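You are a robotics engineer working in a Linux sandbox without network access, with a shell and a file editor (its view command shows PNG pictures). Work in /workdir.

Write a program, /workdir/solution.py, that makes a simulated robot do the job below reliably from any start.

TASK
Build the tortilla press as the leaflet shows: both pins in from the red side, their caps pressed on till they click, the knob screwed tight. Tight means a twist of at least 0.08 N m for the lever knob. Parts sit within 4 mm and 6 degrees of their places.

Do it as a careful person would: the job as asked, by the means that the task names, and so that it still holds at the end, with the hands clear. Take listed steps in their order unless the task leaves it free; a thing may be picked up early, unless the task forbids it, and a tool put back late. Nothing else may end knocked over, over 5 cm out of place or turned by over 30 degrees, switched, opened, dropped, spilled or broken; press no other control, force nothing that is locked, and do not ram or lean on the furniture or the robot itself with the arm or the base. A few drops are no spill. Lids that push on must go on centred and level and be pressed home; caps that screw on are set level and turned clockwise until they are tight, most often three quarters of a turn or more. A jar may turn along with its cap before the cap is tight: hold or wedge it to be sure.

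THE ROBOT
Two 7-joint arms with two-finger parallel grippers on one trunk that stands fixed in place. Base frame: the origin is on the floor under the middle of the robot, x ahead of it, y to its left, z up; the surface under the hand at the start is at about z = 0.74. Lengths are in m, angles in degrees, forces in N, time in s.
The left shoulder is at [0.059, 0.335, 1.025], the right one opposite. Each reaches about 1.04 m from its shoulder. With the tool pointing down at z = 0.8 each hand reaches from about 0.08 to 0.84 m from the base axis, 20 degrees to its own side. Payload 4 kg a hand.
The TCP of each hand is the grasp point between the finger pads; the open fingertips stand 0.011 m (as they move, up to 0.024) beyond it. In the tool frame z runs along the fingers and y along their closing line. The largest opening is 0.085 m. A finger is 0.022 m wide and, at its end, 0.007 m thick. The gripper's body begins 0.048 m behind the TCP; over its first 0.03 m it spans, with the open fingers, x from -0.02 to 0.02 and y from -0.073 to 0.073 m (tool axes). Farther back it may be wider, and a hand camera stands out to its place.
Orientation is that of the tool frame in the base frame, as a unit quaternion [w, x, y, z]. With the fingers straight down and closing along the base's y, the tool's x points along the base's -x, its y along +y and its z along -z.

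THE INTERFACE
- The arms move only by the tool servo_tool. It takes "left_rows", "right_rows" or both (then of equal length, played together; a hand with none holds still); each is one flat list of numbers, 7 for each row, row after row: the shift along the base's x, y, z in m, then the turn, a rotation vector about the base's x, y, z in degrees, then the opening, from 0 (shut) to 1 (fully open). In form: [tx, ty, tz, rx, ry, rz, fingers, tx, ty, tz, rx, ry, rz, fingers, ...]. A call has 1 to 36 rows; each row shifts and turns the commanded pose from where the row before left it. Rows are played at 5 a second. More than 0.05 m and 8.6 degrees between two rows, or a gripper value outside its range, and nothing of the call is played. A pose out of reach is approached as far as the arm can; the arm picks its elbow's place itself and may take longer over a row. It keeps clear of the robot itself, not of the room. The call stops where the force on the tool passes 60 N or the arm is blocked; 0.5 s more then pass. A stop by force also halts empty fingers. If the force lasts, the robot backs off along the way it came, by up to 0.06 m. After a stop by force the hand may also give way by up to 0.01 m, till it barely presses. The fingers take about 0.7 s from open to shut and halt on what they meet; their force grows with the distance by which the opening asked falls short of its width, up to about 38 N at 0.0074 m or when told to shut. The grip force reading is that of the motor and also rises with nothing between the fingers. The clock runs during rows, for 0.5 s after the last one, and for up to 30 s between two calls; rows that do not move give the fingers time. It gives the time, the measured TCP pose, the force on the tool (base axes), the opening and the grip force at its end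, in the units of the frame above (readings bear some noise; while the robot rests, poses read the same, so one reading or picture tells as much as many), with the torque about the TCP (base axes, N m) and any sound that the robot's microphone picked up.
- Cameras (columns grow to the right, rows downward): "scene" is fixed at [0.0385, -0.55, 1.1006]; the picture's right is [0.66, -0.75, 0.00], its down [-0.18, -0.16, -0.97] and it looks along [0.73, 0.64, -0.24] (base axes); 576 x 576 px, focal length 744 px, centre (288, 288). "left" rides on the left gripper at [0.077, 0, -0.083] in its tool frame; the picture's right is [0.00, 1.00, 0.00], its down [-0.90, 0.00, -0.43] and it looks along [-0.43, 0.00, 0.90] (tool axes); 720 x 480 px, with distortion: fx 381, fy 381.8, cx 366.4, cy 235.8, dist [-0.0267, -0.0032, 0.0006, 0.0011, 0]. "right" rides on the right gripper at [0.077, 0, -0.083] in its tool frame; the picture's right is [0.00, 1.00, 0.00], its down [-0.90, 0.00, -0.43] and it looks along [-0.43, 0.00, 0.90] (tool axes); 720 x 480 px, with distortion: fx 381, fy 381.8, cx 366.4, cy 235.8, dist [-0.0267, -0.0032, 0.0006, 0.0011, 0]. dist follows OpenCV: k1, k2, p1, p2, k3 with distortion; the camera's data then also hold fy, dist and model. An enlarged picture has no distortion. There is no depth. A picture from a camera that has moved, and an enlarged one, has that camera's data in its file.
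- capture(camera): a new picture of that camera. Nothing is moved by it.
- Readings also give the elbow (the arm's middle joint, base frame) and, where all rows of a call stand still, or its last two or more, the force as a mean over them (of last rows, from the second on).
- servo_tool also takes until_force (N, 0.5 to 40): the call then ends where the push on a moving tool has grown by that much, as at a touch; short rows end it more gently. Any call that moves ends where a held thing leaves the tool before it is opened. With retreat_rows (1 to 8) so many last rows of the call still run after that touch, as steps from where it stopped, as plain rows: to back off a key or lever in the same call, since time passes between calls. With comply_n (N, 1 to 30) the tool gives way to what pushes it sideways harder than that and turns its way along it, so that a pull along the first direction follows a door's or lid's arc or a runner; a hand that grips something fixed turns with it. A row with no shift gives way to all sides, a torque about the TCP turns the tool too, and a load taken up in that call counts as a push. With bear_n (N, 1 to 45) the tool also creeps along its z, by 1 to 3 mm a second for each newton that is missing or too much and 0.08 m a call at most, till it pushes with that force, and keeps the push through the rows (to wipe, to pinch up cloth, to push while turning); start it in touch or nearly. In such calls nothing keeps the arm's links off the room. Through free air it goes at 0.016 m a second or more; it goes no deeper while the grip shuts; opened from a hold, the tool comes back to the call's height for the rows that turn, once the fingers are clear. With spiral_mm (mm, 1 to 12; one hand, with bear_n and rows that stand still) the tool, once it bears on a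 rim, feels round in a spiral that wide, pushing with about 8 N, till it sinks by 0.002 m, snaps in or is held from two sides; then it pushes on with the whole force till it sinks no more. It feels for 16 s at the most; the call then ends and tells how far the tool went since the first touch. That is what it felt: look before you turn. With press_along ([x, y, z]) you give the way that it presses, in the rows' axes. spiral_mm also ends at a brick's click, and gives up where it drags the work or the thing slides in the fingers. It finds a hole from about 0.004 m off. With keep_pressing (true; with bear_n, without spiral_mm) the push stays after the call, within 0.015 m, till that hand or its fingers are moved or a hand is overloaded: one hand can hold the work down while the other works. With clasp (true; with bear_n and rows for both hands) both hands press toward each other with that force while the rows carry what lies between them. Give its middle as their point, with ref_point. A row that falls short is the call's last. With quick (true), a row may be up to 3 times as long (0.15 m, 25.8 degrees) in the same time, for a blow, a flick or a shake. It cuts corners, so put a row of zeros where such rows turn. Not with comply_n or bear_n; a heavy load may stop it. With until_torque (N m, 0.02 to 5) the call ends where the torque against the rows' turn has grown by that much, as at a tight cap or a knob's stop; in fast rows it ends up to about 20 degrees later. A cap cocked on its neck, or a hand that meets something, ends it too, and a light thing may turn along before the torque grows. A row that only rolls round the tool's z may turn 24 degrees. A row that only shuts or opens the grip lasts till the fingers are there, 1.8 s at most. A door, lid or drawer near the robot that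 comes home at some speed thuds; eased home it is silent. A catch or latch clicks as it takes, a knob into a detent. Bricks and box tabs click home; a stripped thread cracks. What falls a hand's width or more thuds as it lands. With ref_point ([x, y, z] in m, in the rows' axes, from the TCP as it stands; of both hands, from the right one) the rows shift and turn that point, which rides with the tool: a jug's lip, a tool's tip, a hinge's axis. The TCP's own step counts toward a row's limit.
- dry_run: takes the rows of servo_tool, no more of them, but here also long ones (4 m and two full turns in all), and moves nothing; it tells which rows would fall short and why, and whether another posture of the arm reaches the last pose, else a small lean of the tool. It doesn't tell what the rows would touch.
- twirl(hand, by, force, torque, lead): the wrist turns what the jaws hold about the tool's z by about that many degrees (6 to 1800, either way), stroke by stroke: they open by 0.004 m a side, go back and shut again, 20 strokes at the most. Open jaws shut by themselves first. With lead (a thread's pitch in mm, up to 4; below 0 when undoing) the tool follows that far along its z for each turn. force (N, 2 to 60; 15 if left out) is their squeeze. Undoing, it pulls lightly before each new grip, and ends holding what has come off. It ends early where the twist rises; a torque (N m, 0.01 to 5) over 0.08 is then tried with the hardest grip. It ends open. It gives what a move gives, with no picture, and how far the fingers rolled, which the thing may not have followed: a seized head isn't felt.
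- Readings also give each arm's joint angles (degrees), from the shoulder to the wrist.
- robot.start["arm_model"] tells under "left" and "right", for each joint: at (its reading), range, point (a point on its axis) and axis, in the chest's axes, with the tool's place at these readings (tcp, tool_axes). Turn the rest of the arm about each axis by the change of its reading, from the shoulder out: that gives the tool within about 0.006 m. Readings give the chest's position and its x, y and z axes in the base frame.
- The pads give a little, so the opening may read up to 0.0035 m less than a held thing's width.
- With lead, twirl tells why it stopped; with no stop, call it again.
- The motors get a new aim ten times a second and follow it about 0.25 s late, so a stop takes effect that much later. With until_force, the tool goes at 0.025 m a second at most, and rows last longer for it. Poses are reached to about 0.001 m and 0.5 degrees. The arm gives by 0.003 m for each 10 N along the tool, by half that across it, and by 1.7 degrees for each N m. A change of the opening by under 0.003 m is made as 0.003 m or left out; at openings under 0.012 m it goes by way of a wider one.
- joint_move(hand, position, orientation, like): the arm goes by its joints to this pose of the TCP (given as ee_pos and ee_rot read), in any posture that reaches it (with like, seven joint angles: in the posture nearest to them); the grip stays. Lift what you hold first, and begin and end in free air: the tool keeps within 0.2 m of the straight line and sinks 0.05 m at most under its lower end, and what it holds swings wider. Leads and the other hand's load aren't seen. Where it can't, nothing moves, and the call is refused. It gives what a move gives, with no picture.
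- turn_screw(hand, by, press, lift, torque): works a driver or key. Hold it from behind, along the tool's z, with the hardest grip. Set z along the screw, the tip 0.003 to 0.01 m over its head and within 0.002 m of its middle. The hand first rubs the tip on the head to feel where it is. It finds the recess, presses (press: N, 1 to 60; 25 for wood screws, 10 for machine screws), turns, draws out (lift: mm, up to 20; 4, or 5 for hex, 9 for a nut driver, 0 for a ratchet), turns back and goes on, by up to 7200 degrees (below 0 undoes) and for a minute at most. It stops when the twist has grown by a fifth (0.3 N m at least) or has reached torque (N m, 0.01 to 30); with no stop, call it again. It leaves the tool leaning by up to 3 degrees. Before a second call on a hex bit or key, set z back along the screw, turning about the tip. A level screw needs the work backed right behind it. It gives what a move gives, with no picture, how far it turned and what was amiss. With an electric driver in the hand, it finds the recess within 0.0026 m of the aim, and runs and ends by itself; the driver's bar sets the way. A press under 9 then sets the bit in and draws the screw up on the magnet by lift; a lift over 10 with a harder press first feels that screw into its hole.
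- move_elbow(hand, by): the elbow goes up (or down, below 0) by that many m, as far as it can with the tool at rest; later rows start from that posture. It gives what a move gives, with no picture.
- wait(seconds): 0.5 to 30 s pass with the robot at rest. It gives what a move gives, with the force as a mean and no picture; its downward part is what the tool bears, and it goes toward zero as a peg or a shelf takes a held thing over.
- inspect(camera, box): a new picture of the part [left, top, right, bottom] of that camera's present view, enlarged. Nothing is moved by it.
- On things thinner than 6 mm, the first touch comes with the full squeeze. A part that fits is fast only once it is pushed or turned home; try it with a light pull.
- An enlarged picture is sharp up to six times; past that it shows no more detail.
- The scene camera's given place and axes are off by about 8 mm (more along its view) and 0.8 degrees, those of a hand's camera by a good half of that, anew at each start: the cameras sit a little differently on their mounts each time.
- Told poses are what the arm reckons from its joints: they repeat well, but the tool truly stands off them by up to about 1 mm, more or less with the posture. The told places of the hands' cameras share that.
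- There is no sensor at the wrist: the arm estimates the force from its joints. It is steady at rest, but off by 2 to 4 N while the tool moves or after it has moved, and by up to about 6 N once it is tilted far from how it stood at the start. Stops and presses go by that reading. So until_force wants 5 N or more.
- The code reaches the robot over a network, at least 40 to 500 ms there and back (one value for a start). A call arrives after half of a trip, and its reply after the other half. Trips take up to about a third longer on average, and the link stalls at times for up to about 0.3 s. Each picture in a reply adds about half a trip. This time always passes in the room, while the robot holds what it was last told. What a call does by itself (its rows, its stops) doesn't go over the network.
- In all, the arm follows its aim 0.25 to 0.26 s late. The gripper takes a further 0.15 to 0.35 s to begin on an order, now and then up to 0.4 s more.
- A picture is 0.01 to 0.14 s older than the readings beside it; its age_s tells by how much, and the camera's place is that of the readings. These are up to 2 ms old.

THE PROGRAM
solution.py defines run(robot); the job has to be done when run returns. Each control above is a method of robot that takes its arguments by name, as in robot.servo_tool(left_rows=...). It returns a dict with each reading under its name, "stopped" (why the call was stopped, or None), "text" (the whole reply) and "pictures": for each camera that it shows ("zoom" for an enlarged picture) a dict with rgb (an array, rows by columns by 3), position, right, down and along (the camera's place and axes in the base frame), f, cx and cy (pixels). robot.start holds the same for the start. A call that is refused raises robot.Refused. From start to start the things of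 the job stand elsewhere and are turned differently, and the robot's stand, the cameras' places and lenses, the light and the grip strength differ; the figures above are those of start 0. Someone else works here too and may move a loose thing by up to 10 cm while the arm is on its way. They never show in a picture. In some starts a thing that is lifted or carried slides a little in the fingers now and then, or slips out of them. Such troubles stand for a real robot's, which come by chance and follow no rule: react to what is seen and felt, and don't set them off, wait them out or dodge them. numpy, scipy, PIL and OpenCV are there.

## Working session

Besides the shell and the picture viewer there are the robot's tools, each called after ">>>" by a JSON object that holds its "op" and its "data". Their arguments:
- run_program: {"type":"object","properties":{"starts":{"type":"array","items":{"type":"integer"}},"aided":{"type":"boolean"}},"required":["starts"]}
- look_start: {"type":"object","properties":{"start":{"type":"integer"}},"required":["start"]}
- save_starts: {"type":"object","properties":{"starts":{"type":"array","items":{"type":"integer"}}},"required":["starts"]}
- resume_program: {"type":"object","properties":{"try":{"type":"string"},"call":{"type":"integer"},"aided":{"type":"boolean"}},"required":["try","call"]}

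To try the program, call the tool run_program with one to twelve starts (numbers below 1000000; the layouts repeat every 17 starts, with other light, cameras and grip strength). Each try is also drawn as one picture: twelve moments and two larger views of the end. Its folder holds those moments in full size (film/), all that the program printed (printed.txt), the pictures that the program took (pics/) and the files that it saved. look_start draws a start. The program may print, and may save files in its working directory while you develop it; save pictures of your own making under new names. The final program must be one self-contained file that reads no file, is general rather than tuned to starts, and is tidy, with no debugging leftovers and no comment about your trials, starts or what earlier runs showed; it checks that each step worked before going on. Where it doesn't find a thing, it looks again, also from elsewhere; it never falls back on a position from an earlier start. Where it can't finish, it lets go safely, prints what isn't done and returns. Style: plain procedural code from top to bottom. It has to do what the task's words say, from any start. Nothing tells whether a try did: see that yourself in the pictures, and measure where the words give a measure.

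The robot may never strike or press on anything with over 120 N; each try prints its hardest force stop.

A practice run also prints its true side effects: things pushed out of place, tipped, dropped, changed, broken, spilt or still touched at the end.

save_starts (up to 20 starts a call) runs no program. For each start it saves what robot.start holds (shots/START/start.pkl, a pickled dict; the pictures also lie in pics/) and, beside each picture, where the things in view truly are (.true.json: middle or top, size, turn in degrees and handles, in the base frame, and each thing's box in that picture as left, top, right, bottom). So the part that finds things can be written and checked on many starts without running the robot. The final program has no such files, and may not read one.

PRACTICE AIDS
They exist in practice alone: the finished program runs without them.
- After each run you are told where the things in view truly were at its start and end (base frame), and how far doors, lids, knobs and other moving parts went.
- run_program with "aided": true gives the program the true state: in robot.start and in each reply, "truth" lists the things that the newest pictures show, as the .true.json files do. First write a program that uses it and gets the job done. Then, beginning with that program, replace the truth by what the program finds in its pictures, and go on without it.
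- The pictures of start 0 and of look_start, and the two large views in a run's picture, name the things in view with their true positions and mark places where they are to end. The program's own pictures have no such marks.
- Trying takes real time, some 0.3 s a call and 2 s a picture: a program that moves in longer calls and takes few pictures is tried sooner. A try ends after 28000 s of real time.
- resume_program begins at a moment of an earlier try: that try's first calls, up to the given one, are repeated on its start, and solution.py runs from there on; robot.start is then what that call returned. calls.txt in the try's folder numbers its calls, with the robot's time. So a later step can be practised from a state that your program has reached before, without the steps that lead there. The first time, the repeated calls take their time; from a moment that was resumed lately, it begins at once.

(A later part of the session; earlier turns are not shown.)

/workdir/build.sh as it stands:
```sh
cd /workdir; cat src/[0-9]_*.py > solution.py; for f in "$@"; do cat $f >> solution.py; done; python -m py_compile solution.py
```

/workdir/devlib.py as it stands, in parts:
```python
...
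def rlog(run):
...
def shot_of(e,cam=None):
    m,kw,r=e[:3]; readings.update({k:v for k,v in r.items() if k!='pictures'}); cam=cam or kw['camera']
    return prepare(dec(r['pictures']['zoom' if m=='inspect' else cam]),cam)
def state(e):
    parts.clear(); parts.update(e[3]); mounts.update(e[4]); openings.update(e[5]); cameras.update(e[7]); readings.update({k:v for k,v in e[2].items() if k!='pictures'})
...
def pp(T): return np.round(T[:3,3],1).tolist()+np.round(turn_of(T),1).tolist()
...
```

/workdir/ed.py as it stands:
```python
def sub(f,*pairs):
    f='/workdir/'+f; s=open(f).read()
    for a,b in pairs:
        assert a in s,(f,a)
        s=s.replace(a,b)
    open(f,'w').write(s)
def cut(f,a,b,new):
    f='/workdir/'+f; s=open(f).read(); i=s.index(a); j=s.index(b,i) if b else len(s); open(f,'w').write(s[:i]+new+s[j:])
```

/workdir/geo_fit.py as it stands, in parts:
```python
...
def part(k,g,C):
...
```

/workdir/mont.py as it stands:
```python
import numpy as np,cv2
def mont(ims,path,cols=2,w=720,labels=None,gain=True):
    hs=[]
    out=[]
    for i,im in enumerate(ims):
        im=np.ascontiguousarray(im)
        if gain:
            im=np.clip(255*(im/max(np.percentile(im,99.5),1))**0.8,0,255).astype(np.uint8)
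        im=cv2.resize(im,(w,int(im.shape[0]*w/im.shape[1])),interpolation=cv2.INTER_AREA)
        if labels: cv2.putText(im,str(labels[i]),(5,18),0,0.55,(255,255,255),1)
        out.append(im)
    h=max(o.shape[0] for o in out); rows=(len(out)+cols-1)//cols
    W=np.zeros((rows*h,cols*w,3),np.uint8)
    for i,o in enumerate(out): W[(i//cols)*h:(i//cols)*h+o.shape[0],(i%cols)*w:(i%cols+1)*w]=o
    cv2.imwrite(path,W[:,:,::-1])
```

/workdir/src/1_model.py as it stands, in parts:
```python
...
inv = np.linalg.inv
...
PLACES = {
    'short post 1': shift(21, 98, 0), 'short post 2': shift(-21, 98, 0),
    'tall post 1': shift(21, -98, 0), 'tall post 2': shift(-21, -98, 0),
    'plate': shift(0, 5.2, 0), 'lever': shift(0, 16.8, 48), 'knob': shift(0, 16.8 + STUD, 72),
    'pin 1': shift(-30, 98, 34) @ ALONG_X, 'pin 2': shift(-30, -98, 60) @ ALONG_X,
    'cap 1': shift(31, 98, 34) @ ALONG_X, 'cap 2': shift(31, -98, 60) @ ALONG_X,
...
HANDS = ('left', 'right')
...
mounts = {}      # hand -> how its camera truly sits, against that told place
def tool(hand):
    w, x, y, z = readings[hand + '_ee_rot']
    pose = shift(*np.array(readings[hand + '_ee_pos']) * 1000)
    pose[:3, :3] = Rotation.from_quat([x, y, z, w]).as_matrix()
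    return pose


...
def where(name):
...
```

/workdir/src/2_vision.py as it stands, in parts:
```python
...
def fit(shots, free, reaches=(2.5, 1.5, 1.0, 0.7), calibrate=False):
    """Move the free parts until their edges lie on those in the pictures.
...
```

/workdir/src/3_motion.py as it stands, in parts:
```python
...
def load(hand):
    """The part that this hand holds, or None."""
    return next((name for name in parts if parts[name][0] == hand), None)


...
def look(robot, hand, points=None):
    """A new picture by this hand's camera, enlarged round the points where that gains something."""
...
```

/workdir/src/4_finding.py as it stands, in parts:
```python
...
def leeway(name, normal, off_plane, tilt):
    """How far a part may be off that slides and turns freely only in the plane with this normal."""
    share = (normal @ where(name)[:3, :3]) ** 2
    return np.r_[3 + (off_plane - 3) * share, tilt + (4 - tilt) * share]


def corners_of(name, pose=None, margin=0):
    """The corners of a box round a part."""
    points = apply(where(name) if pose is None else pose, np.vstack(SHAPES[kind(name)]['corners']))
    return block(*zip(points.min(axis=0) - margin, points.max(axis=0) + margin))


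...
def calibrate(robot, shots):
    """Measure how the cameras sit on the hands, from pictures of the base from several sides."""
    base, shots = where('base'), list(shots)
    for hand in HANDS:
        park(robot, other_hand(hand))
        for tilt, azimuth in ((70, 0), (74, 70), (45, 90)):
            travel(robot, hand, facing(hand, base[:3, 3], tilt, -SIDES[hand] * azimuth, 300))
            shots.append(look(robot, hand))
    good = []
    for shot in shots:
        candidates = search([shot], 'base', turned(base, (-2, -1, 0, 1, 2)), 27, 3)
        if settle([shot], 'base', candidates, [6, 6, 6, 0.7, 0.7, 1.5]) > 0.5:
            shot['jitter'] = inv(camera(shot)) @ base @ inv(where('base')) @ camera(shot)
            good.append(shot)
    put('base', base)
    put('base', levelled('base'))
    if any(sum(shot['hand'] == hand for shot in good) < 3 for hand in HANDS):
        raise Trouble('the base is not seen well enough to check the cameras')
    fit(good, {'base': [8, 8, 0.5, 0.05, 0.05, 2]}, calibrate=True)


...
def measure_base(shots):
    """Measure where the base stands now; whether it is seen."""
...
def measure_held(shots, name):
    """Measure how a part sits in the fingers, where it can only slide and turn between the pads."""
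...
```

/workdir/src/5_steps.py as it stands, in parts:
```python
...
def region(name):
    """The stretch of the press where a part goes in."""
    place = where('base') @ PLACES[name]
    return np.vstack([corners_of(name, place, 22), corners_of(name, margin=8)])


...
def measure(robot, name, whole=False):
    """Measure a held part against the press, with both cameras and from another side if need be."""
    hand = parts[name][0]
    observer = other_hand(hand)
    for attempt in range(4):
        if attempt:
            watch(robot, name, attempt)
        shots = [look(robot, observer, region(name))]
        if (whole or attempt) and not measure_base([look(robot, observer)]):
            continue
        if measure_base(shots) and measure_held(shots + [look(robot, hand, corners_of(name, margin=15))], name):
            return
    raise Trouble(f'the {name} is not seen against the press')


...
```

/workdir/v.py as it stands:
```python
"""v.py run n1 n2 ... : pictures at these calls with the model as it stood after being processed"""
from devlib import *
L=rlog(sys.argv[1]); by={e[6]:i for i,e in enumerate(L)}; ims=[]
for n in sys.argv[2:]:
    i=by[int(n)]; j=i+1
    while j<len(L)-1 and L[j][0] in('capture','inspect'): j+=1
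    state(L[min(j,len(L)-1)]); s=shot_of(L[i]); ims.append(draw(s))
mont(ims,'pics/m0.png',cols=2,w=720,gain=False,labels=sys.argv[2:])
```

```bash
cd /workdir && cat src/2_vision.py
```

```text
# ---------------------------------------------------------------- seeing

def prepare(picture, hand):
    """A picture made ready for matching: undistorted, as gradients and paint, with its camera."""
    rgb = np.asarray(picture['rgb'])
    lens = np.array([[picture['f'], 0, picture['cx'] - 0.5],
                     [0, picture.get('fy', picture['f']), picture['cy'] - 0.5], [0, 0, 1]])
    enlarged = picture.get('dist') is None
    if not enlarged:
        maps = cv2.initUndistortRectifyMap(lens, np.array(picture['dist'], float), None, lens,
                                           rgb.shape[1::-1], cv2.CV_32FC1)
        rgb = cv2.remap(rgb, *maps, cv2.INTER_CUBIC, borderMode=cv2.BORDER_REPLICATE)
    smooth = cv2.GaussianBlur(rgb.astype(np.float32), (0, 0), 1.2 if enlarged else 0.8)
    red, green, blue = cv2.split(np.log(smooth + 0.15 * np.median(smooth) + 3))
    light, warmth, yellowness = (red + green + blue) / 3, red - green, green - blue
    channels = cv2.merge([light, 1.5 * warmth, 0.8 * yellowness])
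    surround = cv2.morphologyEx(light, cv2.MORPH_CLOSE, np.ones((61, 61) if enlarged else (35, 35), np.uint8))
    paint = np.dstack([(warmth - 0.5 * yellowness - 0.35) / 0.2, (-0.05 - warmth) / 0.2,
                       (yellowness - abs(warmth) - 0.5) / 0.25, (surround - light - 0.2) / 0.25])
    told = shift(*np.array(picture['position']) * 1000)
    told[:3, :3] = Rotation.from_matrix(np.array([picture[k] for k in ('right', 'down', 'along')]).T).as_matrix()
    dx, dy = (cv2.Sobel(channels, cv2.CV_32F, i, 1 - i, scale=1 / 8) for i in (1, 0))
    return {'hand': hand, 'told': told, 'lens': lens, 'slopes': (dx, dy), 'paint': np.clip(paint, 0, 1),
            'size': rgb.shape[1::-1], 'grain': 0.008 + 1.2 * float(np.median(norm(dx[::4, ::4], axis=2))),
            'hands': {h: (tool(h), hand_shape(round(width(h)))) for h in HANDS}, 'jitter': np.eye(4), 'maps': {}}


def camera(shot):
    return shot['told'] @ mounts[shot['hand']] @ shot['jitter']


def project(shot, points):
    """Pixels and depths of points."""
    local = apply(inv(camera(shot)), points)
    depth = np.maximum(local[..., 2], 1e-3)
    return local[..., :2] / depth[..., None] * shot['lens'].diagonal()[:2] + shot['lens'][:2, 2], depth


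def inside(shot, pixels, margin=4):
    return np.all((pixels > margin) & (pixels < np.array(shot['size']) - 1 - margin), axis=-1)


def solids_of(pose, form, grow):
    """The planes of a shape's solids in the room, pushed outwards by grow."""
    return [planes @ inv(pose) - (0, 0, 0, grow) for planes in form['planes']]


def screens(shot, poses):
    """All that may hide something in this picture: these parts and both hands."""
    solids = [solid for name, pose in poses.items() for solid in solids_of(pose, SHAPES[kind(name)], -0.35)]
    for hand, (pose, form) in shot['hands'].items():
        own = solids_of(pose, form, 0.8)
        solids += own[:-1] if hand == shot['hand'] else own
    return solids


def hidden(points, eye, solids):
    planes = np.vstack(solids)
    starts = np.cumsum([0] + [len(solid) for solid in solids[:-1]])
    at_point = points @ planes[:, :3].T + planes[:, 3]
    change = planes[:, :3] @ eye + planes[:, 3] - at_point
    crossing = -at_point / np.where(change == 0, 1e-9, change)
    enter = np.maximum.reduceat(np.where(change < 0, crossing, 0), starts, axis=1)
    leave = np.minimum.reduceat(np.where(change >= 0, crossing, 1), starts, axis=1)
    return (np.minimum(leave, 1) > np.maximum(enter, 0)).any(axis=1)


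def outline(profile, eye):
    """The outline of a turned piece, seen from a point of its own frame."""
    rows, fronts = [], []
    around = ring((0, 0, 0), 1, count=28)
    distance, bearing = np.hypot(eye[0], eye[1]), np.arctan2(eye[1], eye[0])
    for (z0, r0), (z1, r1) in zip(profile, profile[1:]):
        level = r0 + (r1 - r0) / (z1 - z0) * (eye[2] - z0)
        fronts.append(around[:, :2] @ eye[:2] > level)
        if abs(level) < distance and z1 - z0 > 4:
            for angle in bearing + np.arccos(level / distance) * np.array([-1, 1]):
                c, s = np.cos(angle), np.sin(angle)
                rows.append(line((r0 * c, r0 * s, z0), (r1 * c, r1 * s, z1)))
    for (z, radius), below, above in zip(profile[1:], fronts, fronts[1:]):
        rows.append(ring((0, 0, z), radius, count=28)[below != above])
    return np.vstack(rows + [np.zeros((0, 6))])


def samples(shot, name, pose, solids):
    """What shows of a part: edge points, their directions, spots of paint and their colours."""
    form, eye = SHAPES[kind(name)], camera(shot)[:3, 3]
    edges = np.vstack([form['edges']] + [outline(profile, apply(inv(pose), eye)) for profile in form['profiles']])
    points, spots = apply(pose, edges[:, :3]), apply(pose, form['spots'])
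    shows = ~hidden(np.vstack([points, spots]), eye, solids)
    on_edge, on_spot = shows[:len(points)], shows[len(points):]
    return points[on_edge], edges[on_edge, 3:] @ pose[:3, :3].T, spots[on_spot], form['colours'][on_spot]


def normals(shot, points, directions):
    along = project(shot, points + 0.1 * directions)[0] - project(shot, points)[0]
    along /= norm(along, axis=1, keepdims=True) + 1e-12
    return np.c_[-along[:, 1], along[:, 0]]


def edges_near(shot, pixels, across, reach):
    """The three strongest edges within reach of each pixel, across its line: offsets and strengths."""
    steps = np.linspace(-1, 1, 41) * reach[:, None]
    along = np.c_[across[:, 1], -across[:, 0]]
    slope = 0
    for aside in (-2, -1, 0, 1, 2):
        at = (pixels[:, None] + steps[..., None] * across[:, None] + aside * along[:, None]).astype(np.float32)
        for i in (0, 1):
            slope = slope + cv2.remap(shot['slopes'][i], at, None, cv2.INTER_LINEAR) * across[:, i, None, None] / 5
    strength = norm(slope, axis=2) / shot['grain']
    before, middle, after = strength[:, :-2], strength[:, 1:-1], strength[:, 2:]
    peaks = np.where((middle > before) & (middle >= after) & (middle > 1), middle, 0)
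    peaks[peaks < 0.3 * peaks.max(axis=1, keepdims=True)] = 0
    offsets = steps[:, 1:-1] + (after - before) / (2 * (2 * middle - before - after) + 1e-9) * reach[:, None] / 20
    best = np.argsort(-peaks, axis=1)[:, :3]
    return np.take_along_axis(offsets, best, 1), np.take_along_axis(peaks, best, 1)


def agreement(shots, names):
    """The share of these parts' edges and paint that the pictures bear out, and how much of them shows."""
    edge_hits, paint_hits = [np.zeros(0)], [np.zeros(0)]
    for shot in shots:
        solids = screens(shot, {name: where(name) for name in parts})
        for name in names:
            points, directions, spots, colours = samples(shot, name, where(name), solids)
            pixels, depth = project(shot, points)
            seen = inside(shot, pixels)
            if seen.any():
                near = 0.7 + 0.45 * shot['lens'][0, 0] / depth[seen]
                offsets, strengths = edges_near(shot, pixels[seen], normals(shot, points, directions)[seen], near + 1.5)
                edge_hits.append(((abs(offsets) < near[:, None]) & (strengths > 0)).any(axis=1))
            pixels = project(shot, spots)[0]
            seen = inside(shot, pixels) & (colours != DARK)
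            column, row = pixels[seen].round().astype(int).T
            paint_hits.append(shot['paint'][row, column, colours[seen]])
    edge_hits, paint_hits = np.concatenate(edge_hits), np.concatenate(paint_hits)
    if len(edge_hits) < 12:
        return 0.0
    return float(edge_hits.mean() * (min(1, paint_hits.mean() / 0.6) if len(paint_hits) > 4 else 1))


def effect(frame, points, pull):
    """How a small shift and turn of a frame moves riding points along pull."""
    force = pull @ frame[:3, :3]
    return np.c_[force, np.radians(np.cross(apply(inv(frame), points), force))]


def twist(values):
    return shift(*values[:3]) @ turn(*values[3:])


def fit(shots, free, reaches=(2.5, 1.5, 1.0, 0.7), calibrate=False):
    """Move the free parts until their edges lie on those in the pictures.

    free maps a part to how far it may be off: three shifts and three turns in its own axes.  The
    first picture's camera stands where it is told; the others may be off by the arms' error.
    """
    spreads = {('part', name): spread for name, spread in free.items()}
    for i, shot in enumerate(shots):
        if calibrate:
            spreads['mount', shot['hand']] = [5, 5, 5, 0.6, 0.6, 0.6]
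        if calibrate or shot['hand'] != shots[0]['hand']:
            spreads['shot', i] = [0.6, 0.6, 0.6, 0.1, 0.1, 0.1]
    keys = list(spreads)
    stiffness = 1 / np.concatenate([spreads[key] for key in keys]).astype(float) ** 2
    moved = np.concatenate([difference(np.eye(4), shots[which]['jitter']) if what == 'shot' else np.zeros(6)
                            for what, which in keys])
    names = sorted({member for name in free for member in family(name)})
    for reach in reaches:
        rows, offsets, strengths, scales = [], [], [], []
        for i, shot in enumerate(shots):
            solids, eye = screens(shot, {name: where(name) for name in parts}), camera(shot)
            for name in names:
                points, directions = samples(shot, name, where(name), solids)[:2]
                seen = inside(shot, project(shot, points)[0])
                if not seen.any():
                    continue
                points, across = points[seen], normals(shot, points[seen], directions[seen])
                pixels, depth = project(shot, points)
                per_mm = shot['lens'][0, 0] / depth
                offset, strength = edges_near(shot, pixels, across, reach * per_mm + 1.5)
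                slant = -(across * (pixels - shot['lens'][:2, 2])).sum(axis=1) / shot['lens'][0, 0]
                pull = np.c_[across, slant] @ eye[:3, :3].T
                row = np.zeros((len(points), len(moved)))
                for k, (what, which) in enumerate(keys):
                    if what == 'part' and name in family(which):
                        row[:, 6 * k:6 * k + 6] = effect(where(which), points, pull)
                    elif (what, which) in (('shot', i), ('mount', shot['hand'])):
                        row[:, 6 * k:6 * k + 6] = -effect(eye, points, pull)
                rows.append(row)
                offsets.append(offset / per_mm[:, None])
                strengths.append(strength)
                scales.append(0.15 + 0.4 / per_mm)
        if not rows:
            return
        rows, offsets, strengths, scales = map(np.concatenate, (rows, offsets, strengths, scales))
        step = np.zeros(len(moved))
        for softness in np.linspace(0.7, 0.2, 8) * reach:
            miss = (offsets - (rows @ step)[:, None]) / np.maximum(softness, scales)[:, None]
            weights = np.minimum(strengths / 3, 1) / (1 + miss ** 2) ** 2
            choice = weights.argmax(axis=1)[:, None]
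            weight = np.take_along_axis(weights, choice, 1)[:, 0] / (2 * scales) ** 2
            wanted = np.take_along_axis(offsets, choice, 1)[:, 0]
            step = np.linalg.solve(rows.T @ (rows * weight[:, None]) + np.diag(stiffness),
                                   rows.T @ (weight * wanted) - stiffness * moved)
        moved += step
        for (what, which), values in zip(keys, step.reshape(-1, 6)):
            if what == 'part':
                move_to(which, where(which) @ twist(values))
            elif what == 'shot':
                shots[which]['jitter'] = shots[which]['jitter'] @ twist(values)
            else:
                mounts[which] = mounts[which] @ twist(values)


def edge_maps(shot, blur):
    """For eight directions, how strong an edge lies within blur pixels, against the clutter round it."""
    if blur not in shot['maps']:
        dx, dy = shot['slopes']
        whole = np.sqrt((dx ** 2 + dy ** 2).sum(axis=2))
        maps = []
        for angle in np.arange(8) * np.pi / 8:
            c, s = np.float32([np.cos(angle), np.sin(angle)])
            slope = norm(dx * c + dy * s, axis=2)
            beside = np.maximum(*(np.roll(slope, (round(k * s), round(k * c)), (0, 1)) for k in (-2, 2)))
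            edge = np.clip(slope / shot['grain'] - 0.8, 0, 1.5) / 1.5 * (slope > 0.92 * whole) * (slope > 1.1 * beside)
            edge = cv2.GaussianBlur(cv2.dilate(edge, np.ones((blur, blur), np.uint8)), (0, 0), blur / 3)
            maps.append(edge - 0.5 * cv2.blur(edge, (25, 25)))
        shot['maps'][blur] = np.dstack(maps)
    return shot['maps'][blur]


def open_view(shot):
    """Which pixels the hands leave free."""
    mask = np.zeros(shot['size'][::-1], np.uint8)
    mask[3:-3, 3:-3] = 1
    for pose, form in shot['hands'].values():
        for corners in form['corners']:
            pixels, depth = project(shot, apply(pose, corners))
            if depth.min() > 10:
                cv2.fillConvexPoly(mask, cv2.convexHull(pixels.astype(np.int32)), 0)
    return mask


def sweep(shot, table, mask, points, layers, slides):
    """For each slide of the points, the sum of a table's values under them and how many of them show."""
    matrix = shot['lens'] @ inv(camera(shot))[:3]
    at, by = np.float32(points @ matrix[:, :3].T + matrix[:, 3]), np.float32(slides @ matrix[:, :3].T)
    depth = np.maximum(by[:, 2:] + at[:, 2], 1)
    column, row = (np.clip((by[:, i, None] + at[:, i]) / depth + 0.5, 0, shot['size'][i] - 1).astype(np.int32) for i in (0, 1))
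    seen = mask[row, column]
    return (table[row, column, layers] * seen).sum(axis=1), seen.sum(axis=1)


def search(shots, name, poses, reach, step, axes=((1, 0, 0), (0, 1, 0)), keep=6):
    """Slide a part from each of these poses over a plane; the poses that match the pictures best."""
    ticks = np.arange(-np.ceil(reach / step), np.ceil(reach / step) + 1) * step
    slides = np.stack(np.meshgrid(ticks, ticks), -1).reshape(-1, 2) @ np.array(axes, float)
    relative = {member: inv(where(name)) @ where(member) for member in family(name)}
    near = reach < 20
    others = {other: where(other) for other in parts if other not in relative and near}
    masks = [open_view({**shot, 'hands': {}} if near else shot) for shot in shots]
    found = []
    for pose in poses:
        members = {member: pose @ offset for member, offset in relative.items()}
        sums, counts = np.zeros((2, len(slides))), np.zeros((2, len(slides)))
        for shot, mask in zip(shots, masks):
            solids = screens(shot if near else {**shot, 'hands': {}}, {**others, **members})
            pieces = [samples(shot, member, members[member], solids) for member in members]
            points, directions, spots, colours = (np.concatenate(piece) for piece in zip(*pieces))
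            across = normals(shot, points, directions)
            bins = np.round(np.arctan2(across[:, 1], across[:, 0]) / np.pi * 8).astype(int) % 8
            blur = int(np.clip(step * shot['lens'][0, 0] / project(shot, pose[:3, 3])[1] / 2, 1, 5)) * 2 + 1
            for k, (table, at, layers) in enumerate(((edge_maps(shot, blur), points, bins), (shot['paint'], spots, colours))):
                total, seen = sweep(shot, table, mask, at, layers, slides)
                sums[k] += total
                counts[k] += seen + 0.3 * (len(at) - seen)
        scores = sums[0] / (counts[0] + 10) + 0.5 * sums[1] / (counts[1] + 10)
        found += [(scores[i], shift(*slides[i]) @ pose) for i in np.argsort(-scores)[:12]]
    best = []
    for _, pose in sorted(found, key=lambda entry: -entry[0]):
        if len(best) < keep and all(apart(name, pose, other) > 2.5 * step for other in best):
            best.append(pose)
    return best


def tiled(poses, reach_x, reach_y):
    """Copies of the poses, 120 apart, that a search with a reach of 60 joins up."""
    xs, ys = (np.arange(-round(reach / 120), round(reach / 120) + 1) * 120 for reach in (reach_x, reach_y))
    return [shift(x, y) @ pose for pose in poses for x in xs for y in ys]


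def apart(name, pose, other):
    """How far a part's ends lie apart between two poses, leaving out turns that do not show."""
    form = SHAPES[kind(name)]
    corners = np.vstack(form['corners'])
    if form['profiles']:
        corners = np.array([(0, 0, corners[:, 2].min()), (0, 0, corners[:, 2].max())])
    return norm(apply(pose, corners) - apply(other, corners), axis=1).max()


def settle(shots, name, poses, spread):
    """Fit a part from each of these poses and leave it at the best, favouring the first; its agreement."""
    results = []
    for pose in poses:
        move_to(name, pose)
        fit(shots, {name: spread})
        results.append((agreement(shots, family(name)), where(name)))
    score, pose = max(results, key=lambda result: result[0] + 0.03 * (result is results[0]))
    move_to(name, pose)
    return score
```

```bash
cd /workdir && awk '/== mount tall post 1/{f=1} /== mount plate/{f=0} f' runs/013_start2/dev.txt | cut -c1-130 | grep -v "inspect\|capture" | head -70; echo; awk '/== mount short post 1/{f=1} /== mount tall post 1/{f=0} f' runs/014_start2/dev.txt | cut -c1-130 | grep -v "inspect\|capture" | head -70; ls runs/014_start2; python v.py 014 113 114 126 127
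```

```text
== mount tall post 1 after call 85
  [86] 167s r [673.9, 166.7, 932.5] F[2.0, -1.3, 1.3] w52.7
  [87] 170s r [720.2, -209.7, 932.8] F[1.0, -1.4, 1.6] w52.7 q[17, 38, 8, 78, 0, 39, -12]
  [88] 172s r [720.0, -209.8, 891.2] F[1.1, -0.7, 1.7] w52.7
    settle holder 0.95 at [680.2, -180.3, 747.6, -0.0, 0.1, -0.2]
    settle tall post 1 0.94 at [725.6, -210.4, 770.0, -0.3, -0.4, 0.2]
  [90] 173s r [719.2, -210.8, 888.5] F[1.7, -1.0, 1.7] w52.7
  [91] 176s r [720.7, -209.9, 841.7] F[1.5, -1.5, 1.3] w52.7
    feel left 1.3
    settle holder 0.97 at [680.0, -180.3, 747.7, -0.0, 0.2, 0.0]
    settle tall post 1 1.0 at [725.3, -210.2, 769.5, -0.1, -0.1, 0.4]
  [93] 178s r [720.8, -210.0, 843.0] F[1.4, -1.3, 1.3] w52.7
  [94] 179s r [720.4, -210.1, 842.1] F[1.7, -1.7, 2.2] w52.7
  [95] 181s r [720.6, -209.9, 842.6] F[1.1, -1.4, 1.5] w31.9
  [96] 183s r [720.6, -210.0, 866.4] F[1.8, -0.5, 1.4] w31.9
  [97] 186s r [726.1, -28.6, 880.2] F[1.7, -0.1, 0.8] w31.9 q[35, 51, 14, 63, 2, 44, -30]
  [98] 189s l [656.0, 101.9, 868.4] F[-0.4, 4.3, -2.0] w85.3
    settle base 0.97 at [710.2, 69.8, 773.4, -0.0, 0.1, -0.0]
    settle base 0.99 at [710.3, 69.9, 773.5, -0.0, 0.1, -0.1]
    settle tall post 1 0.98 inhand [-0.9, -0.3, 0.1, -0.3, -0.2, -0.4]
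  [102] 192s r [727.6, -28.3, 879.6] F[0.1, 0.0, 1.3] w31.9
  [103] 193s r [726.9, -28.4, 867.1] F[2.0, -0.7, 1.3] w31.9
  [104] 194s r [727.6, -27.9, 866.2] F[1.7, -1.6, 1.2] w31.9
    settle base 0.99 at [710.2, 70.1, 773.6, -0.1, 0.1, -0.1]
    settle tall post 1 0.98 inhand [-1.0, -0.5, 0.3, -0.4, -0.3, -0.5]
  [107] 197s r [727.4, -27.8, 846.7] F[0.2, -1.5, 4.0] w31.9
    feel left 1.5
  [108] 199s r [727.4, -27.7, 845.5] F[1.8, -1.7, 2.5] w47.7
  [109] 200s r [722.5, -28.0, 892.5] F[0.6, -0.5, 0.5] w47.7
    settle base 0.99 at [710.2, 70.3, 773.6, -0.1, 0.1, -0.1]
    settle base 0.99 at [710.2, 70.4, 773.6, -0.1, 0.1, -0.1]
    settle tall post 1 1.0 off [0.0, -0.1, -0.0, 0.4, 0.2, -1.0]
== mount tall post 2 after call 110
  [111] 204s r [775.1, -209.9, 891.5] F[1.6, -1.6, 1.9] w52.7
    settle holder 0.95 at [679.8, -180.7, 747.6, -0.1, 0.2, 0.1]
    settle tall post 2 0.99 at [780.2, -210.7, 769.8, -0.4, -0.4, 0.2]
  [113] 206s r [774.7, -209.6, 887.5] F[1.0, -0.2, 2.5] w52.7
  [114] 209s r [773.9, -210.9, 843.1] F[1.0, -1.4, 2.2] w52.7
    feel left 1.1
    settle holder 1.0 at [679.9, -180.8, 747.5, -0.0, 0.2, 0.2]
    settle tall post 2 1.0 at [780.1, -210.5, 769.4, -0.1, -0.1, 0.3]
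  [116] 210s r [775.5, -210.5, 841.5] F[1.6, -1.9, 2.1] w52.7
  [117] 212s r [775.6, -210.7, 842.9] F[1.6, -1.8, 1.7] w52.7
  [118] 213s r [774.5, -209.9, 841.4] F[1.2, -1.8, 2.3] w52.7
  [119] 215s r [774.5, -209.9, 841.9] F[0.0, -0.6, 1.2] w31.9
  [120] 217s r [774.8, -210.2, 866.8] F[1.0, 0.2, 1.7] w31.9
  [121] 221s r [683.5, -27.2, 879.3] F[0.5, -0.9, 1.1] w31.9 q[38, 47, 13, 73, 5, 40, -35]
  [122] 223s l [613.6, 102.2, 867.1] F[1.7, 3.1, -0.7] w85.3
    settle base 0.93 at [710.5, 69.8, 773.5, -0.1, 0.0, 0.0]
    settle base 0.95 at [710.4, 69.9, 773.6, -0.1, 0.0, 0.1]
    settle tall post 2 0.99 inhand [0.9, 0.2, 1.2, 0.1, 0.0, -0.7]
  [126] 226s r [683.8, -28.9, 879.9] F[1.5, -0.1, 0.3] w31.9
  [127] 227s r [683.5, -27.4, 865.6] F[1.1, -1.8, 2.0] w31.9
  [128] 228s r [683.7, -27.7, 865.8] F[0.9, -1.5, 1.7] w31.9
  [129] 230s r [683.5, -27.9, 865.8] F[1.2, -1.4, 1.5] w31.9
    settle base 1.0 at [710.3, 70.0, 773.7, -0.1, 0.0, 0.0]
    settle tall post 2 0.99 inhand [0.5, 0.2, 0.6, 0.2, 0.1, -0.9]
  [132] 233s r [684.1, -28.4, 846.0] F[0.5, -1.3, 4.6] w31.9
    feel left 1.1
  [133] 234s r [683.9, -28.3, 845.0] F[1.1, -1.4, 2.1] w47.7
  [134] 236s r [678.4, -28.3, 890.7] F[1.2, -1.3, 0.4] w47.7
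    settle base 1.0 at [709.9, 70.0, 773.9, -0.1, -0.0, 0.2]
    settle base 1.0 at [709.9, 70.0, 774.0, -0.1, -0.0, 0.2]
    settle tall post 2 1.0 off [0.1, -0.3, -0.1, 0.3, 0.2, -0.2]

== mount short post 1 after call 32
  [33] 93s r [709.5, -55.7, 926.2] F[-0.6, -1.1, 1.6] w52.4
  [34] 100s r [717.6, -130.4, 926.0] F[1.7, -1.1, 1.7] w52.4 q[32, 38, 15, 90, 15, 19, -36]
  [35] 101s r [719.0, -130.2, 862.9] F[1.3, -2.1, 2.0] w52.4
    settle holder 0.97 at [680.1, -180.6, 748.0, 0.0, 0.0, 0.0]
    settle short post 1 0.76 at [725.3, -130.6, 770.0, 0.0, 0.0, -0.1]
  [37] 102s r [717.9, -131.1, 849.8] F[1.9, -1.6, 1.7] w52.4
  [38] 105s r [717.8, -130.1, 812.7] F[1.3, -0.4, 2.2] w52.4
    feel left 0.6
    settle holder 0.95 at [680.0, -180.1, 748.1, 0.0, 0.0, -0.1]
    settle short post 1 0.82 at [725.2, -130.2, 770.2, 0.0, 0.0, 0.3]
  [40] 107s r [717.8, -129.9, 813.1] F[1.3, -0.4, 2.3] w31.9
  [41] 108s r [717.4, -130.1, 837.0] F[1.3, -1.2, 1.1] w31.9
  [42] 112s r [724.5, 167.6, 852.5] F[1.6, -1.2, 1.6] w31.9 q[54, 68, 25, 41, 7, 47, -53]
  [43] 113s l [420.3, 500.2, 1000.4] F[1.3, 0.0, -0.3] w85.3
  [44] 118s l [657.0, 298.2, 1000.6] F[1.4, 2.9, -1.7] w85.3 q[-63, 74, -77, 93, -7, 33, 89]
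  [45] 119s l [656.7, 297.4, 854.2] F[2.1, 1.4, -0.7] w85.3
    settle base 0.95 at [709.7, 72.3, 773.7, 0.0, 0.0, -0.0]
    settle base 0.93 at [709.8, 72.0, 773.6, 0.0, 0.0, 0.0]
    settle short post 1 0.98 inhand [1.0, 0.4, -2.2, 0.0, -0.7, -0.4]
  [49] 122s r [723.0, 170.5, 850.8] F[1.6, -0.8, 2.7] w31.9
  [50] 123s r [722.8, 169.0, 843.5] F[1.2, -1.4, 1.2] w31.9
    settle base 0.91 at [709.8, 72.2, 773.7, 0.0, -0.0, -0.0]
    settle short post 1 0.92 inhand [1.0, 0.4, -1.7, 0.1, -0.9, -0.7]
  [53] 125s r [723.7, 169.8, 840.6] F[1.8, -1.4, 2.5] w31.9
  [54] 126s r [722.7, 169.6, 836.2] F[1.2, -1.3, 2.9] w31.9
  [55] 128s r [724.2, 168.4, 817.4] F[2.0, -2.7, 3.1] w31.9
    feel left 1.7
  [56] 129s r [723.9, 169.9, 817.0] F[0.8, -0.1, 1.8] w48.7
  [57] 131s r [715.9, 169.9, 861.8] F[1.0, -1.6, 2.3] w48.7
    settle base 0.89 at [709.8, 71.7, 773.4, 0.0, -0.0, 0.0]
    settle base 0.89 at [709.8, 71.7, 773.4, 0.0, -0.0, 0.0]
    settle short post 1 0.94 off [0.2, -0.1, -0.2, 0.8, 0.6, -0.2]
== mount short post 2 after call 59
  [60] 136s r [773.0, -130.3, 862.5] F[1.6, -1.0, 2.7] w52.7 q[29, 49, 15, 81, 10, 16, -31]
    settle holder 0.89 at [679.6, -180.4, 748.0, -0.0, 0.0, 0.1]
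    settle short post 2 0.97 at [780.0, -130.3, 770.0, -0.0, 0.0, 0.9]
  [62] 137s r [773.5, -130.7, 851.5] F[1.0, -2.1, 2.1] w52.7
  [63] 140s r [772.0, -130.6, 810.9] F[1.4, -1.5, 3.0] w52.7
    feel left 1.7
    settle holder 0.96 at [679.9, -180.1, 747.9, -0.0, 0.1, -0.0]
    settle short post 2 1.0 at [780.3, -130.2, 769.9, 0.0, 0.1, 0.0]
  [65] 141s r [772.8, -129.9, 812.6] F[1.5, -1.5, 2.2] w52.7
  [66] 144s r [773.1, -130.1, 813.0] F[1.5, -1.4, 2.3] w31.9
  [67] 145s r [772.9, -130.2, 836.8] F[2.1, -0.4, 1.6] w31.9
  [68] 150s r [681.2, 169.5, 851.6] F[1.7, -1.4, 1.9] w31.9 q[59, 63, 26, 53, 9, 41, -57]
  [69] 152s l [613.2, 299.5, 854.9] F[0.1, 1.4, -1.4] w85.3
    settle base 0.96 at [709.7, 72.4, 773.7, 0.0, 0.0, -0.0]
    settle base 0.96 at [709.9, 72.1, 773.7, 0.0, 0.0, 0.0]
    settle short post 2 0.94 inhand [0.2, 0.4, -1.3, -0.1, 0.1, -0.5]
  [73] 154s r [681.9, 168.8, 850.0] F[1.8, -1.7, 2.1] w31.9
  [74] 156s r [681.1, 169.7, 842.4] F[1.3, -1.6, 2.0] w31.9
    settle base 0.99 at [709.9, 72.1, 773.8, -0.0, 0.0, 0.1]
    settle short post 2 0.93 inhand [0.2, 0.7, -1.4, -0.1, -0.5, -0.6]
  [77] 158s r [681.7, 169.1, 839.7] F[0.8, -1.6, 2.3] w31.9
  [78] 159s r [681.8, 169.4, 837.1] F[0.5, -0.5, 2.1] w31.9
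  [79] 161s r [682.3, 168.2, 817.1] F[3.3, -1.8, 4.9] w31.9
    feel left 1.3
  [80] 162s r [682.0, 169.7, 815.7] F[1.5, -0.2, 2.7] w48.7
  [81] 164s r [673.8, 170.1, 860.0] F[1.7, -1.0, 1.9] w48.7
    settle base 0.94 at [710.0, 72.0, 773.7, 0.0, -0.0, 0.0]
    settle base 0.94 at [710.0, 72.0, 773.7, 0.0, -0.0, 0.0]
    settle short post 2 0.94 off [-0.1, -0.2, -0.4, 0.8, 0.7, -0.5]
calls.txt
dev.txt
film
film.png
log.pkl
pics
printed.txt
solution.py
```

View /workdir/pics/m0.png

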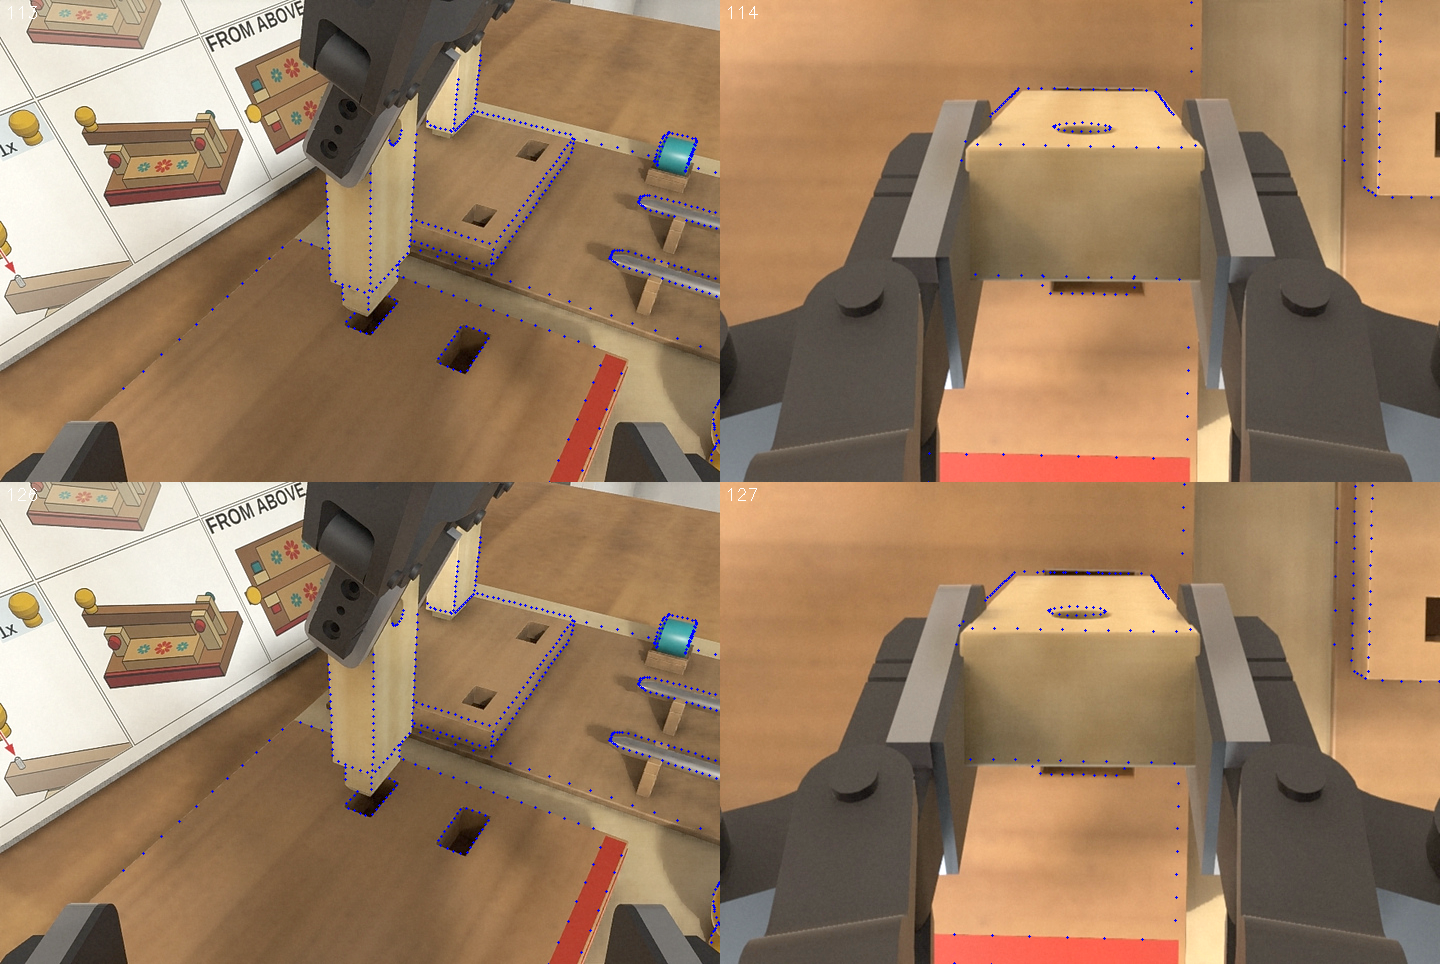

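```bash
cd /workdir && python - <<'E'
from devlib import *
import json
t=json.load(open(glob.glob('shots/2/pics/*scene.true.json')[0]))
print(str(t)[:600])
for r in ('013','014'):
    L=rlog(r)
    e=[e for e in L if e[6]==33][0]; state(e)
    print(r,pp(where('base')),{h:pp(mounts[h]) for h in HANDS})
E
head -50 runs/014_start2/dev.txt | cut -c1-150 | grep settle
```

```text
{'time_s': 0.0, 'things': [{'name': 'press base', 'centre': [0.71, 0.07, 0.761], 'size': [0.25, 0.16, 0.026], 'yaw': -90.0, 'tilt': 0, 'foot_top_z': [0.748, 0.774], 'box': [262, 313, 429, 392]}, {'name': 'short press post', 'centre': [0.78, -0.13, 0.785], 'size': [0.032, 0.018, 0.063], 'yaw': -90.0, 'tilt': 0, 'foot_top_z': [0.754, 0.817], 'box': [454, 338, 481, 378]}, {'name': 'short press post', 'centre': [0.725, -0.13, 0.785], 'size': [0.032, 0.018, 0.063], 'yaw': -90.0, 'tilt': 0, 'foot_top_z': [0.754, 0.817], 'box': [427, 345, 456, 388]}, {'name': 'tall press post', 'centre': [0.78, -0.21
013 [710.2, 69.6, 773.7, 0.0, 0.0, -0.0] {'left': [1.5, 0.2, -4.4, 0.3, 0.3, -0.1], 'right': [1.3, 2.4, 3.8, -0.2, -0.6, 0.4]}
014 [710.5, 69.8, 774.4, 0.0, -0.0, -0.0] {'left': [1.3, 0.4, -5.9, 0.2, 0.2, -0.0], 'right': [1.6, 2.3, 3.1, -0.3, -0.6, 0.4]}
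    settle base 0.94 at [709.0, 74.3, 768.5, -0.2, 0.1, -0.2]
    settle base 0.94 at [709.1, 74.2, 768.1, -0.4, 0.3, -0.2]
    settle base 1.0 at [712.4, 68.2, 775.3, -0.4, 0.2, 0.4]
    settle base 0.98 at [712.1, 72.9, 769.2, 0.2, 0.5, 0.0]
    settle base 0.98 at [713.8, 69.0, 769.3, 0.3, -0.1, 0.1]
    settle base 0.92 at [712.9, 70.5, 769.1, -0.1, -0.3, -0.0]
    settle base 0.96 at [710.5, 68.3, 778.5, -0.6, -0.2, -0.1]
    settle base 0.48 at [712.1, 74.2, 768.2, -0.5, -0.3, -0.2]
    settle base 0.95 at [711.7, 71.4, 779.1, 0.3, -0.3, 0.1]
    settle holder 0.88 at [680.3, -180.2, 748.1, 0.0, 0.0, -0.3]
    settle plate 0.82 at [725.7, 310.8, 748.0, 0.0, 0.0, -0.0]
    settle lever 0.82 at [703.5, 79.4, 748.0, -0.0, 0.0, -1.1]
    settle knob 0.86 at [579.8, -46.3, 748.0, 0.0, 0.0, -0.0]
```

```bash
cd /workdir && python - <<'E'
from ed import *
sub('src/2_vision.py',("spreads['shot', i] = [0.6, 0.6, 0.6, 0.1, 0.1, 0.1]","spreads['shot', i] = np.array([0.6, 0.6, 0.6, 0.1, 0.1, 0.1]) * (1 if calibrate else 2)"))
sub('src/4_finding.py',("fit(good, {'base': [8, 8, 0.5, 0.05, 0.05, 2]}, calibrate=True)","fit(good, {'base': [8, 8, 0.2, 0.05, 0.05, 2]}, calibrate=True)"))
sub('src/5_steps.py',("""        if measure_base(shots) and measure_held(shots + [look(robot, hand, corners_of(name, margin=15))], name):
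            return
""","""        own = look(robot, hand, region(name))
        if measure_base(shots) and measure_held(shots + [own], name):
            fit([own] + shots, {'base': [3, 3, 1.2, 0.15, 0.15, 1], name: leeway(name, tool(hand)[:3, 1], 0.7, 0.8)})
            return
"""))
E
python - <<'E'
import os; os.chdir('/workdir')
import sys; sys.path.insert(0,'.')
from devlib import *
L=rlog('014'); by={e[6]:e for e in L}
for a,b,name in ((51,52,'short post 1'),(75,76,'short post 2'),(100,101,'tall post 1'),(113,114,'tall post 1'),(126,127,'tall post 1')):
    state(by[a]); shots=[shot_of(by[a])]; own=shot_of(by[b]); hand='right'
    measure_base(shots); measure_held(shots+[own],name)
    r0=pp(inv(where('base')@PLACES[name])@where(name)); b0=pp(where('base'))
    fit([own] + shots, {'base': [3, 3, 1.2, 0.15, 0.15, 1], name: leeway(name, tool(hand)[:3, 1], 0.7, 0.8)})
    print(b0,r0,'->',pp(where('base')),pp(inv(where('base')@PLACES[name])@where(name)),pp(shots[0]['jitter']))
E
```

```text
[709.8, 72.2, 773.7, 0.0, -0.0, -0.0] [-0.6, -0.5, 25.5, 0.1, 0.9, 0.1] -> [708.6, 69.7, 773.6, -0.0, -0.0, -0.1] [-1.6, 1.6, 27.2, 0.4, 1.6, 0.3] [1.4, -0.7, 0.8, 0.0, 0.1, 0.0]
[709.9, 72.1, 773.8, -0.0, 0.0, 0.1] [-0.1, 0.3, 24.7, 0.0, -0.2, -0.3] -> [707.7, 70.3, 772.8, -0.1, -0.0, -0.1] [-1.2, 1.9, 26.3, 0.2, 1.3, 0.1] [1.6, 0.3, 0.6, -0.0, 0.2, 0.0]
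[709.6, 72.0, 774.1, -0.0, -0.0, -0.0] [0.3, -0.3, 25.7, -0.2, -0.0, -0.3] -> [711.0, 70.3, 773.6, 0.0, -0.0, -0.0] [-0.7, 1.4, 26.4, 0.1, 0.1, -0.0] [-0.0, -0.6, 1.8, 0.1, -0.1, 0.0]
[709.6, 72.1, 774.1, -0.0, -0.0, -0.0] [0.2, 0.7, 25.4, 0.5, -0.0, -0.4] -> [710.4, 70.8, 774.2, -0.0, -0.0, -0.0] [-0.6, 2.0, 26.0, 0.5, 0.1, -0.2] [0.0, -0.6, 0.8, 0.1, -0.0, 0.0]
[709.7, 72.1, 774.1, -0.0, -0.0, -0.0] [-0.4, -0.3, 26.1, -0.1, -0.0, 0.2] -> [710.5, 70.5, 774.3, -0.0, -0.0, -0.0] [-1.2, 1.4, 26.8, 0.1, 0.2, 0.5] [-0.0, -0.8, 0.9, 0.1, 0.0, -0.0]
```

```bash
cd /workdir && sh build.sh dev.py
```

```text
(no output)
```

>>> {"op": "run_program", "data": {"starts": [2,3]}}

```text
start 2: the program ran to its end; ended at 173 s after 93 calls; force stops 0; side effects: tp short1 is still touched; tp base does not stay where it was left; picture: runs/015_start2/film.png
truly, at the start (base frame, m): press base middle [0.71, 0.07, 0.761], turned -90.0 degrees; short press post middle [0.78, -0.13, 0.785], turned -90.0 degrees; short press post middle [0.725, -0.13, 0.785], turned -90.0 degrees; tall press post middle [0.78, -0.21, 0.8], turned -90.0 degrees; tall press post middle [0.725, -0.21, 0.8], turned -90.0 degrees; press plate middle [0.725, 0.326, 0.772], turned -90.0 degrees; press lever middle [0.59, 0.282, 0.766], turned -90.0 degrees; hinge pin middle [0.61, -0.121, 0.77], turned -90.0 degrees; hinge pin middle [0.61, -0.176, 0.77], turned -90.0 degrees; pin cap middle [0.649, -0.241, 0.768], turned -90.0 degrees; pin cap middle [0.584, -0.241, 0.768], turned -90.0 degrees; lever knob middle [0.58, -0.045, 0.766], turned -90.0 degrees; press kit board middle [0.68, 0.07, 0.744], turned -90.0 degrees; parts holder middle [0.68, -0.18, 0.76], turned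 -90.0 degrees
truly, at the end (base frame, m): press base middle [0.707, 0.078, 0.772], turned -91.0 degrees; short press post middle [0.78, -0.13, 0.785], turned -90.0 degrees; short press post middle [0.731, 0.174, 0.815], turned -91.0 degrees; tall press post middle [0.78, -0.21, 0.8], turned -90.0 degrees; tall press post middle [0.725, -0.21, 0.8], turned -90.0 degrees; press plate middle [0.725, 0.327, 0.772], turned -90.0 degrees; press lever middle [0.59, 0.282, 0.766], turned -90.0 degrees; hinge pin middle [0.61, -0.121, 0.77], turned -90.0 degrees; hinge pin middle [0.61, -0.176, 0.77], turned -90.0 degrees; pin cap middle [0.649, -0.241, 0.768], turned -90.0 degrees; pin cap middle [0.584, -0.241, 0.768], turned -90.0 degrees; lever knob middle [0.58, -0.045, 0.766], turned -90.0 degrees; press kit board middle [0.68, 0.07, 0.744], turned -90.0 degrees; press leaflet middle [0.957, -0.031, 0.873], turned -97.0 degrees; parts holder middle [0.68, -0.18, 0.76], turned -90.0 degrees; orange t-shirt middle [0.907, 0.555, 0.773], its own corners (two of the hem, then the upper outer ends) [[0.941, 0.457, 0.743], [0.947, 0.545, 0.741], [0.981, 0.622, 0.744], [0.813, 0.519, 0.741]], the middle of its top edge [0.867, 0.648, 0.751], 23% lying open
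line 1178, in mount
    raise Trouble(f'the {name} does not go in')
<run_path>.Trouble: the short post 1 does not go in

start 3: the program ran to its end; ended at 138 s after 84 calls; force stops 0; side effects: tp short1 is still touched; picture: runs/015_start3/film.png
truly, at the start (base frame, m): press base middle [0.708, 0.062, 0.761], turned -90.0 degrees; short press post middle [0.779, -0.138, 0.785], turned -90.0 degrees; short press post middle [0.724, -0.138, 0.785], turned -90.0 degrees; tall press post middle [0.779, -0.218, 0.8], turned -90.0 degrees; tall press post middle [0.724, -0.218, 0.8], turned -90.0 degrees; press plate middle [0.723, 0.318, 0.772], turned -90.0 degrees; press lever middle [0.588, 0.273, 0.766], turned -90.0 degrees; hinge pin middle [0.609, -0.129, 0.77], turned -90.0 degrees; hinge pin middle [0.609, -0.184, 0.77], turned -90.0 degrees; pin cap middle [0.648, -0.249, 0.768], turned -90.0 degrees; pin cap middle [0.583, -0.249, 0.768], turned -90.0 degrees; lever knob middle [0.578, -0.054, 0.766], turned -90.0 degrees; press kit board middle [0.678, 0.062, 0.744], turned -90.0 degrees; parts holder middle [0.679, -0.188, 0.76], turned -90.0 degrees
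truly, at the end (base frame, m): press base middle [0.708, 0.062, 0.761], turned -90.0 degrees; short press post middle [0.778, -0.135, 0.785], turned -90.0 degrees; short press post middle [0.725, 0.163, 0.828], turned -90.0 degrees; tall press post middle [0.779, -0.215, 0.8], turned -90.0 degrees; tall press post middle [0.724, -0.216, 0.8], turned -90.0 degrees; press plate middle [0.723, 0.318, 0.772], turned -90.0 degrees; press lever middle [0.588, 0.273, 0.766], turned -90.0 degrees; hinge pin middle [0.609, -0.127, 0.77], turned -89.0 degrees; hinge pin middle [0.609, -0.182, 0.77], turned -89.0 degrees; pin cap middle [0.648, -0.246, 0.768], turned -89.0 degrees; pin cap middle [0.583, -0.246, 0.768], turned -89.0 degrees; lever knob middle [0.578, -0.053, 0.766], turned -90.0 degrees; press kit board middle [0.678, 0.062, 0.744], turned -90.0 degrees; press leaflet middle [0.944, 0.019, 0.873], turned -94.0 degrees; parts holder middle [0.679, -0.186, 0.76], turned -89.0 degrees; orange t-shirt middle [0.907, 0.555, 0.773], its own corners (two of the hem, then the upper outer ends) [[0.941, 0.457, 0.743], [0.947, 0.545, 0.741], [0.981, 0.622, 0.744], [0.813, 0.519, 0.741]], the middle of its top edge [0.867, 0.648, 0.751], 23% lying open
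line 1178, in mount
    raise Trouble(f'the {name} does not go in')
<run_path>.Trouble: the short post 1 does not go in
```

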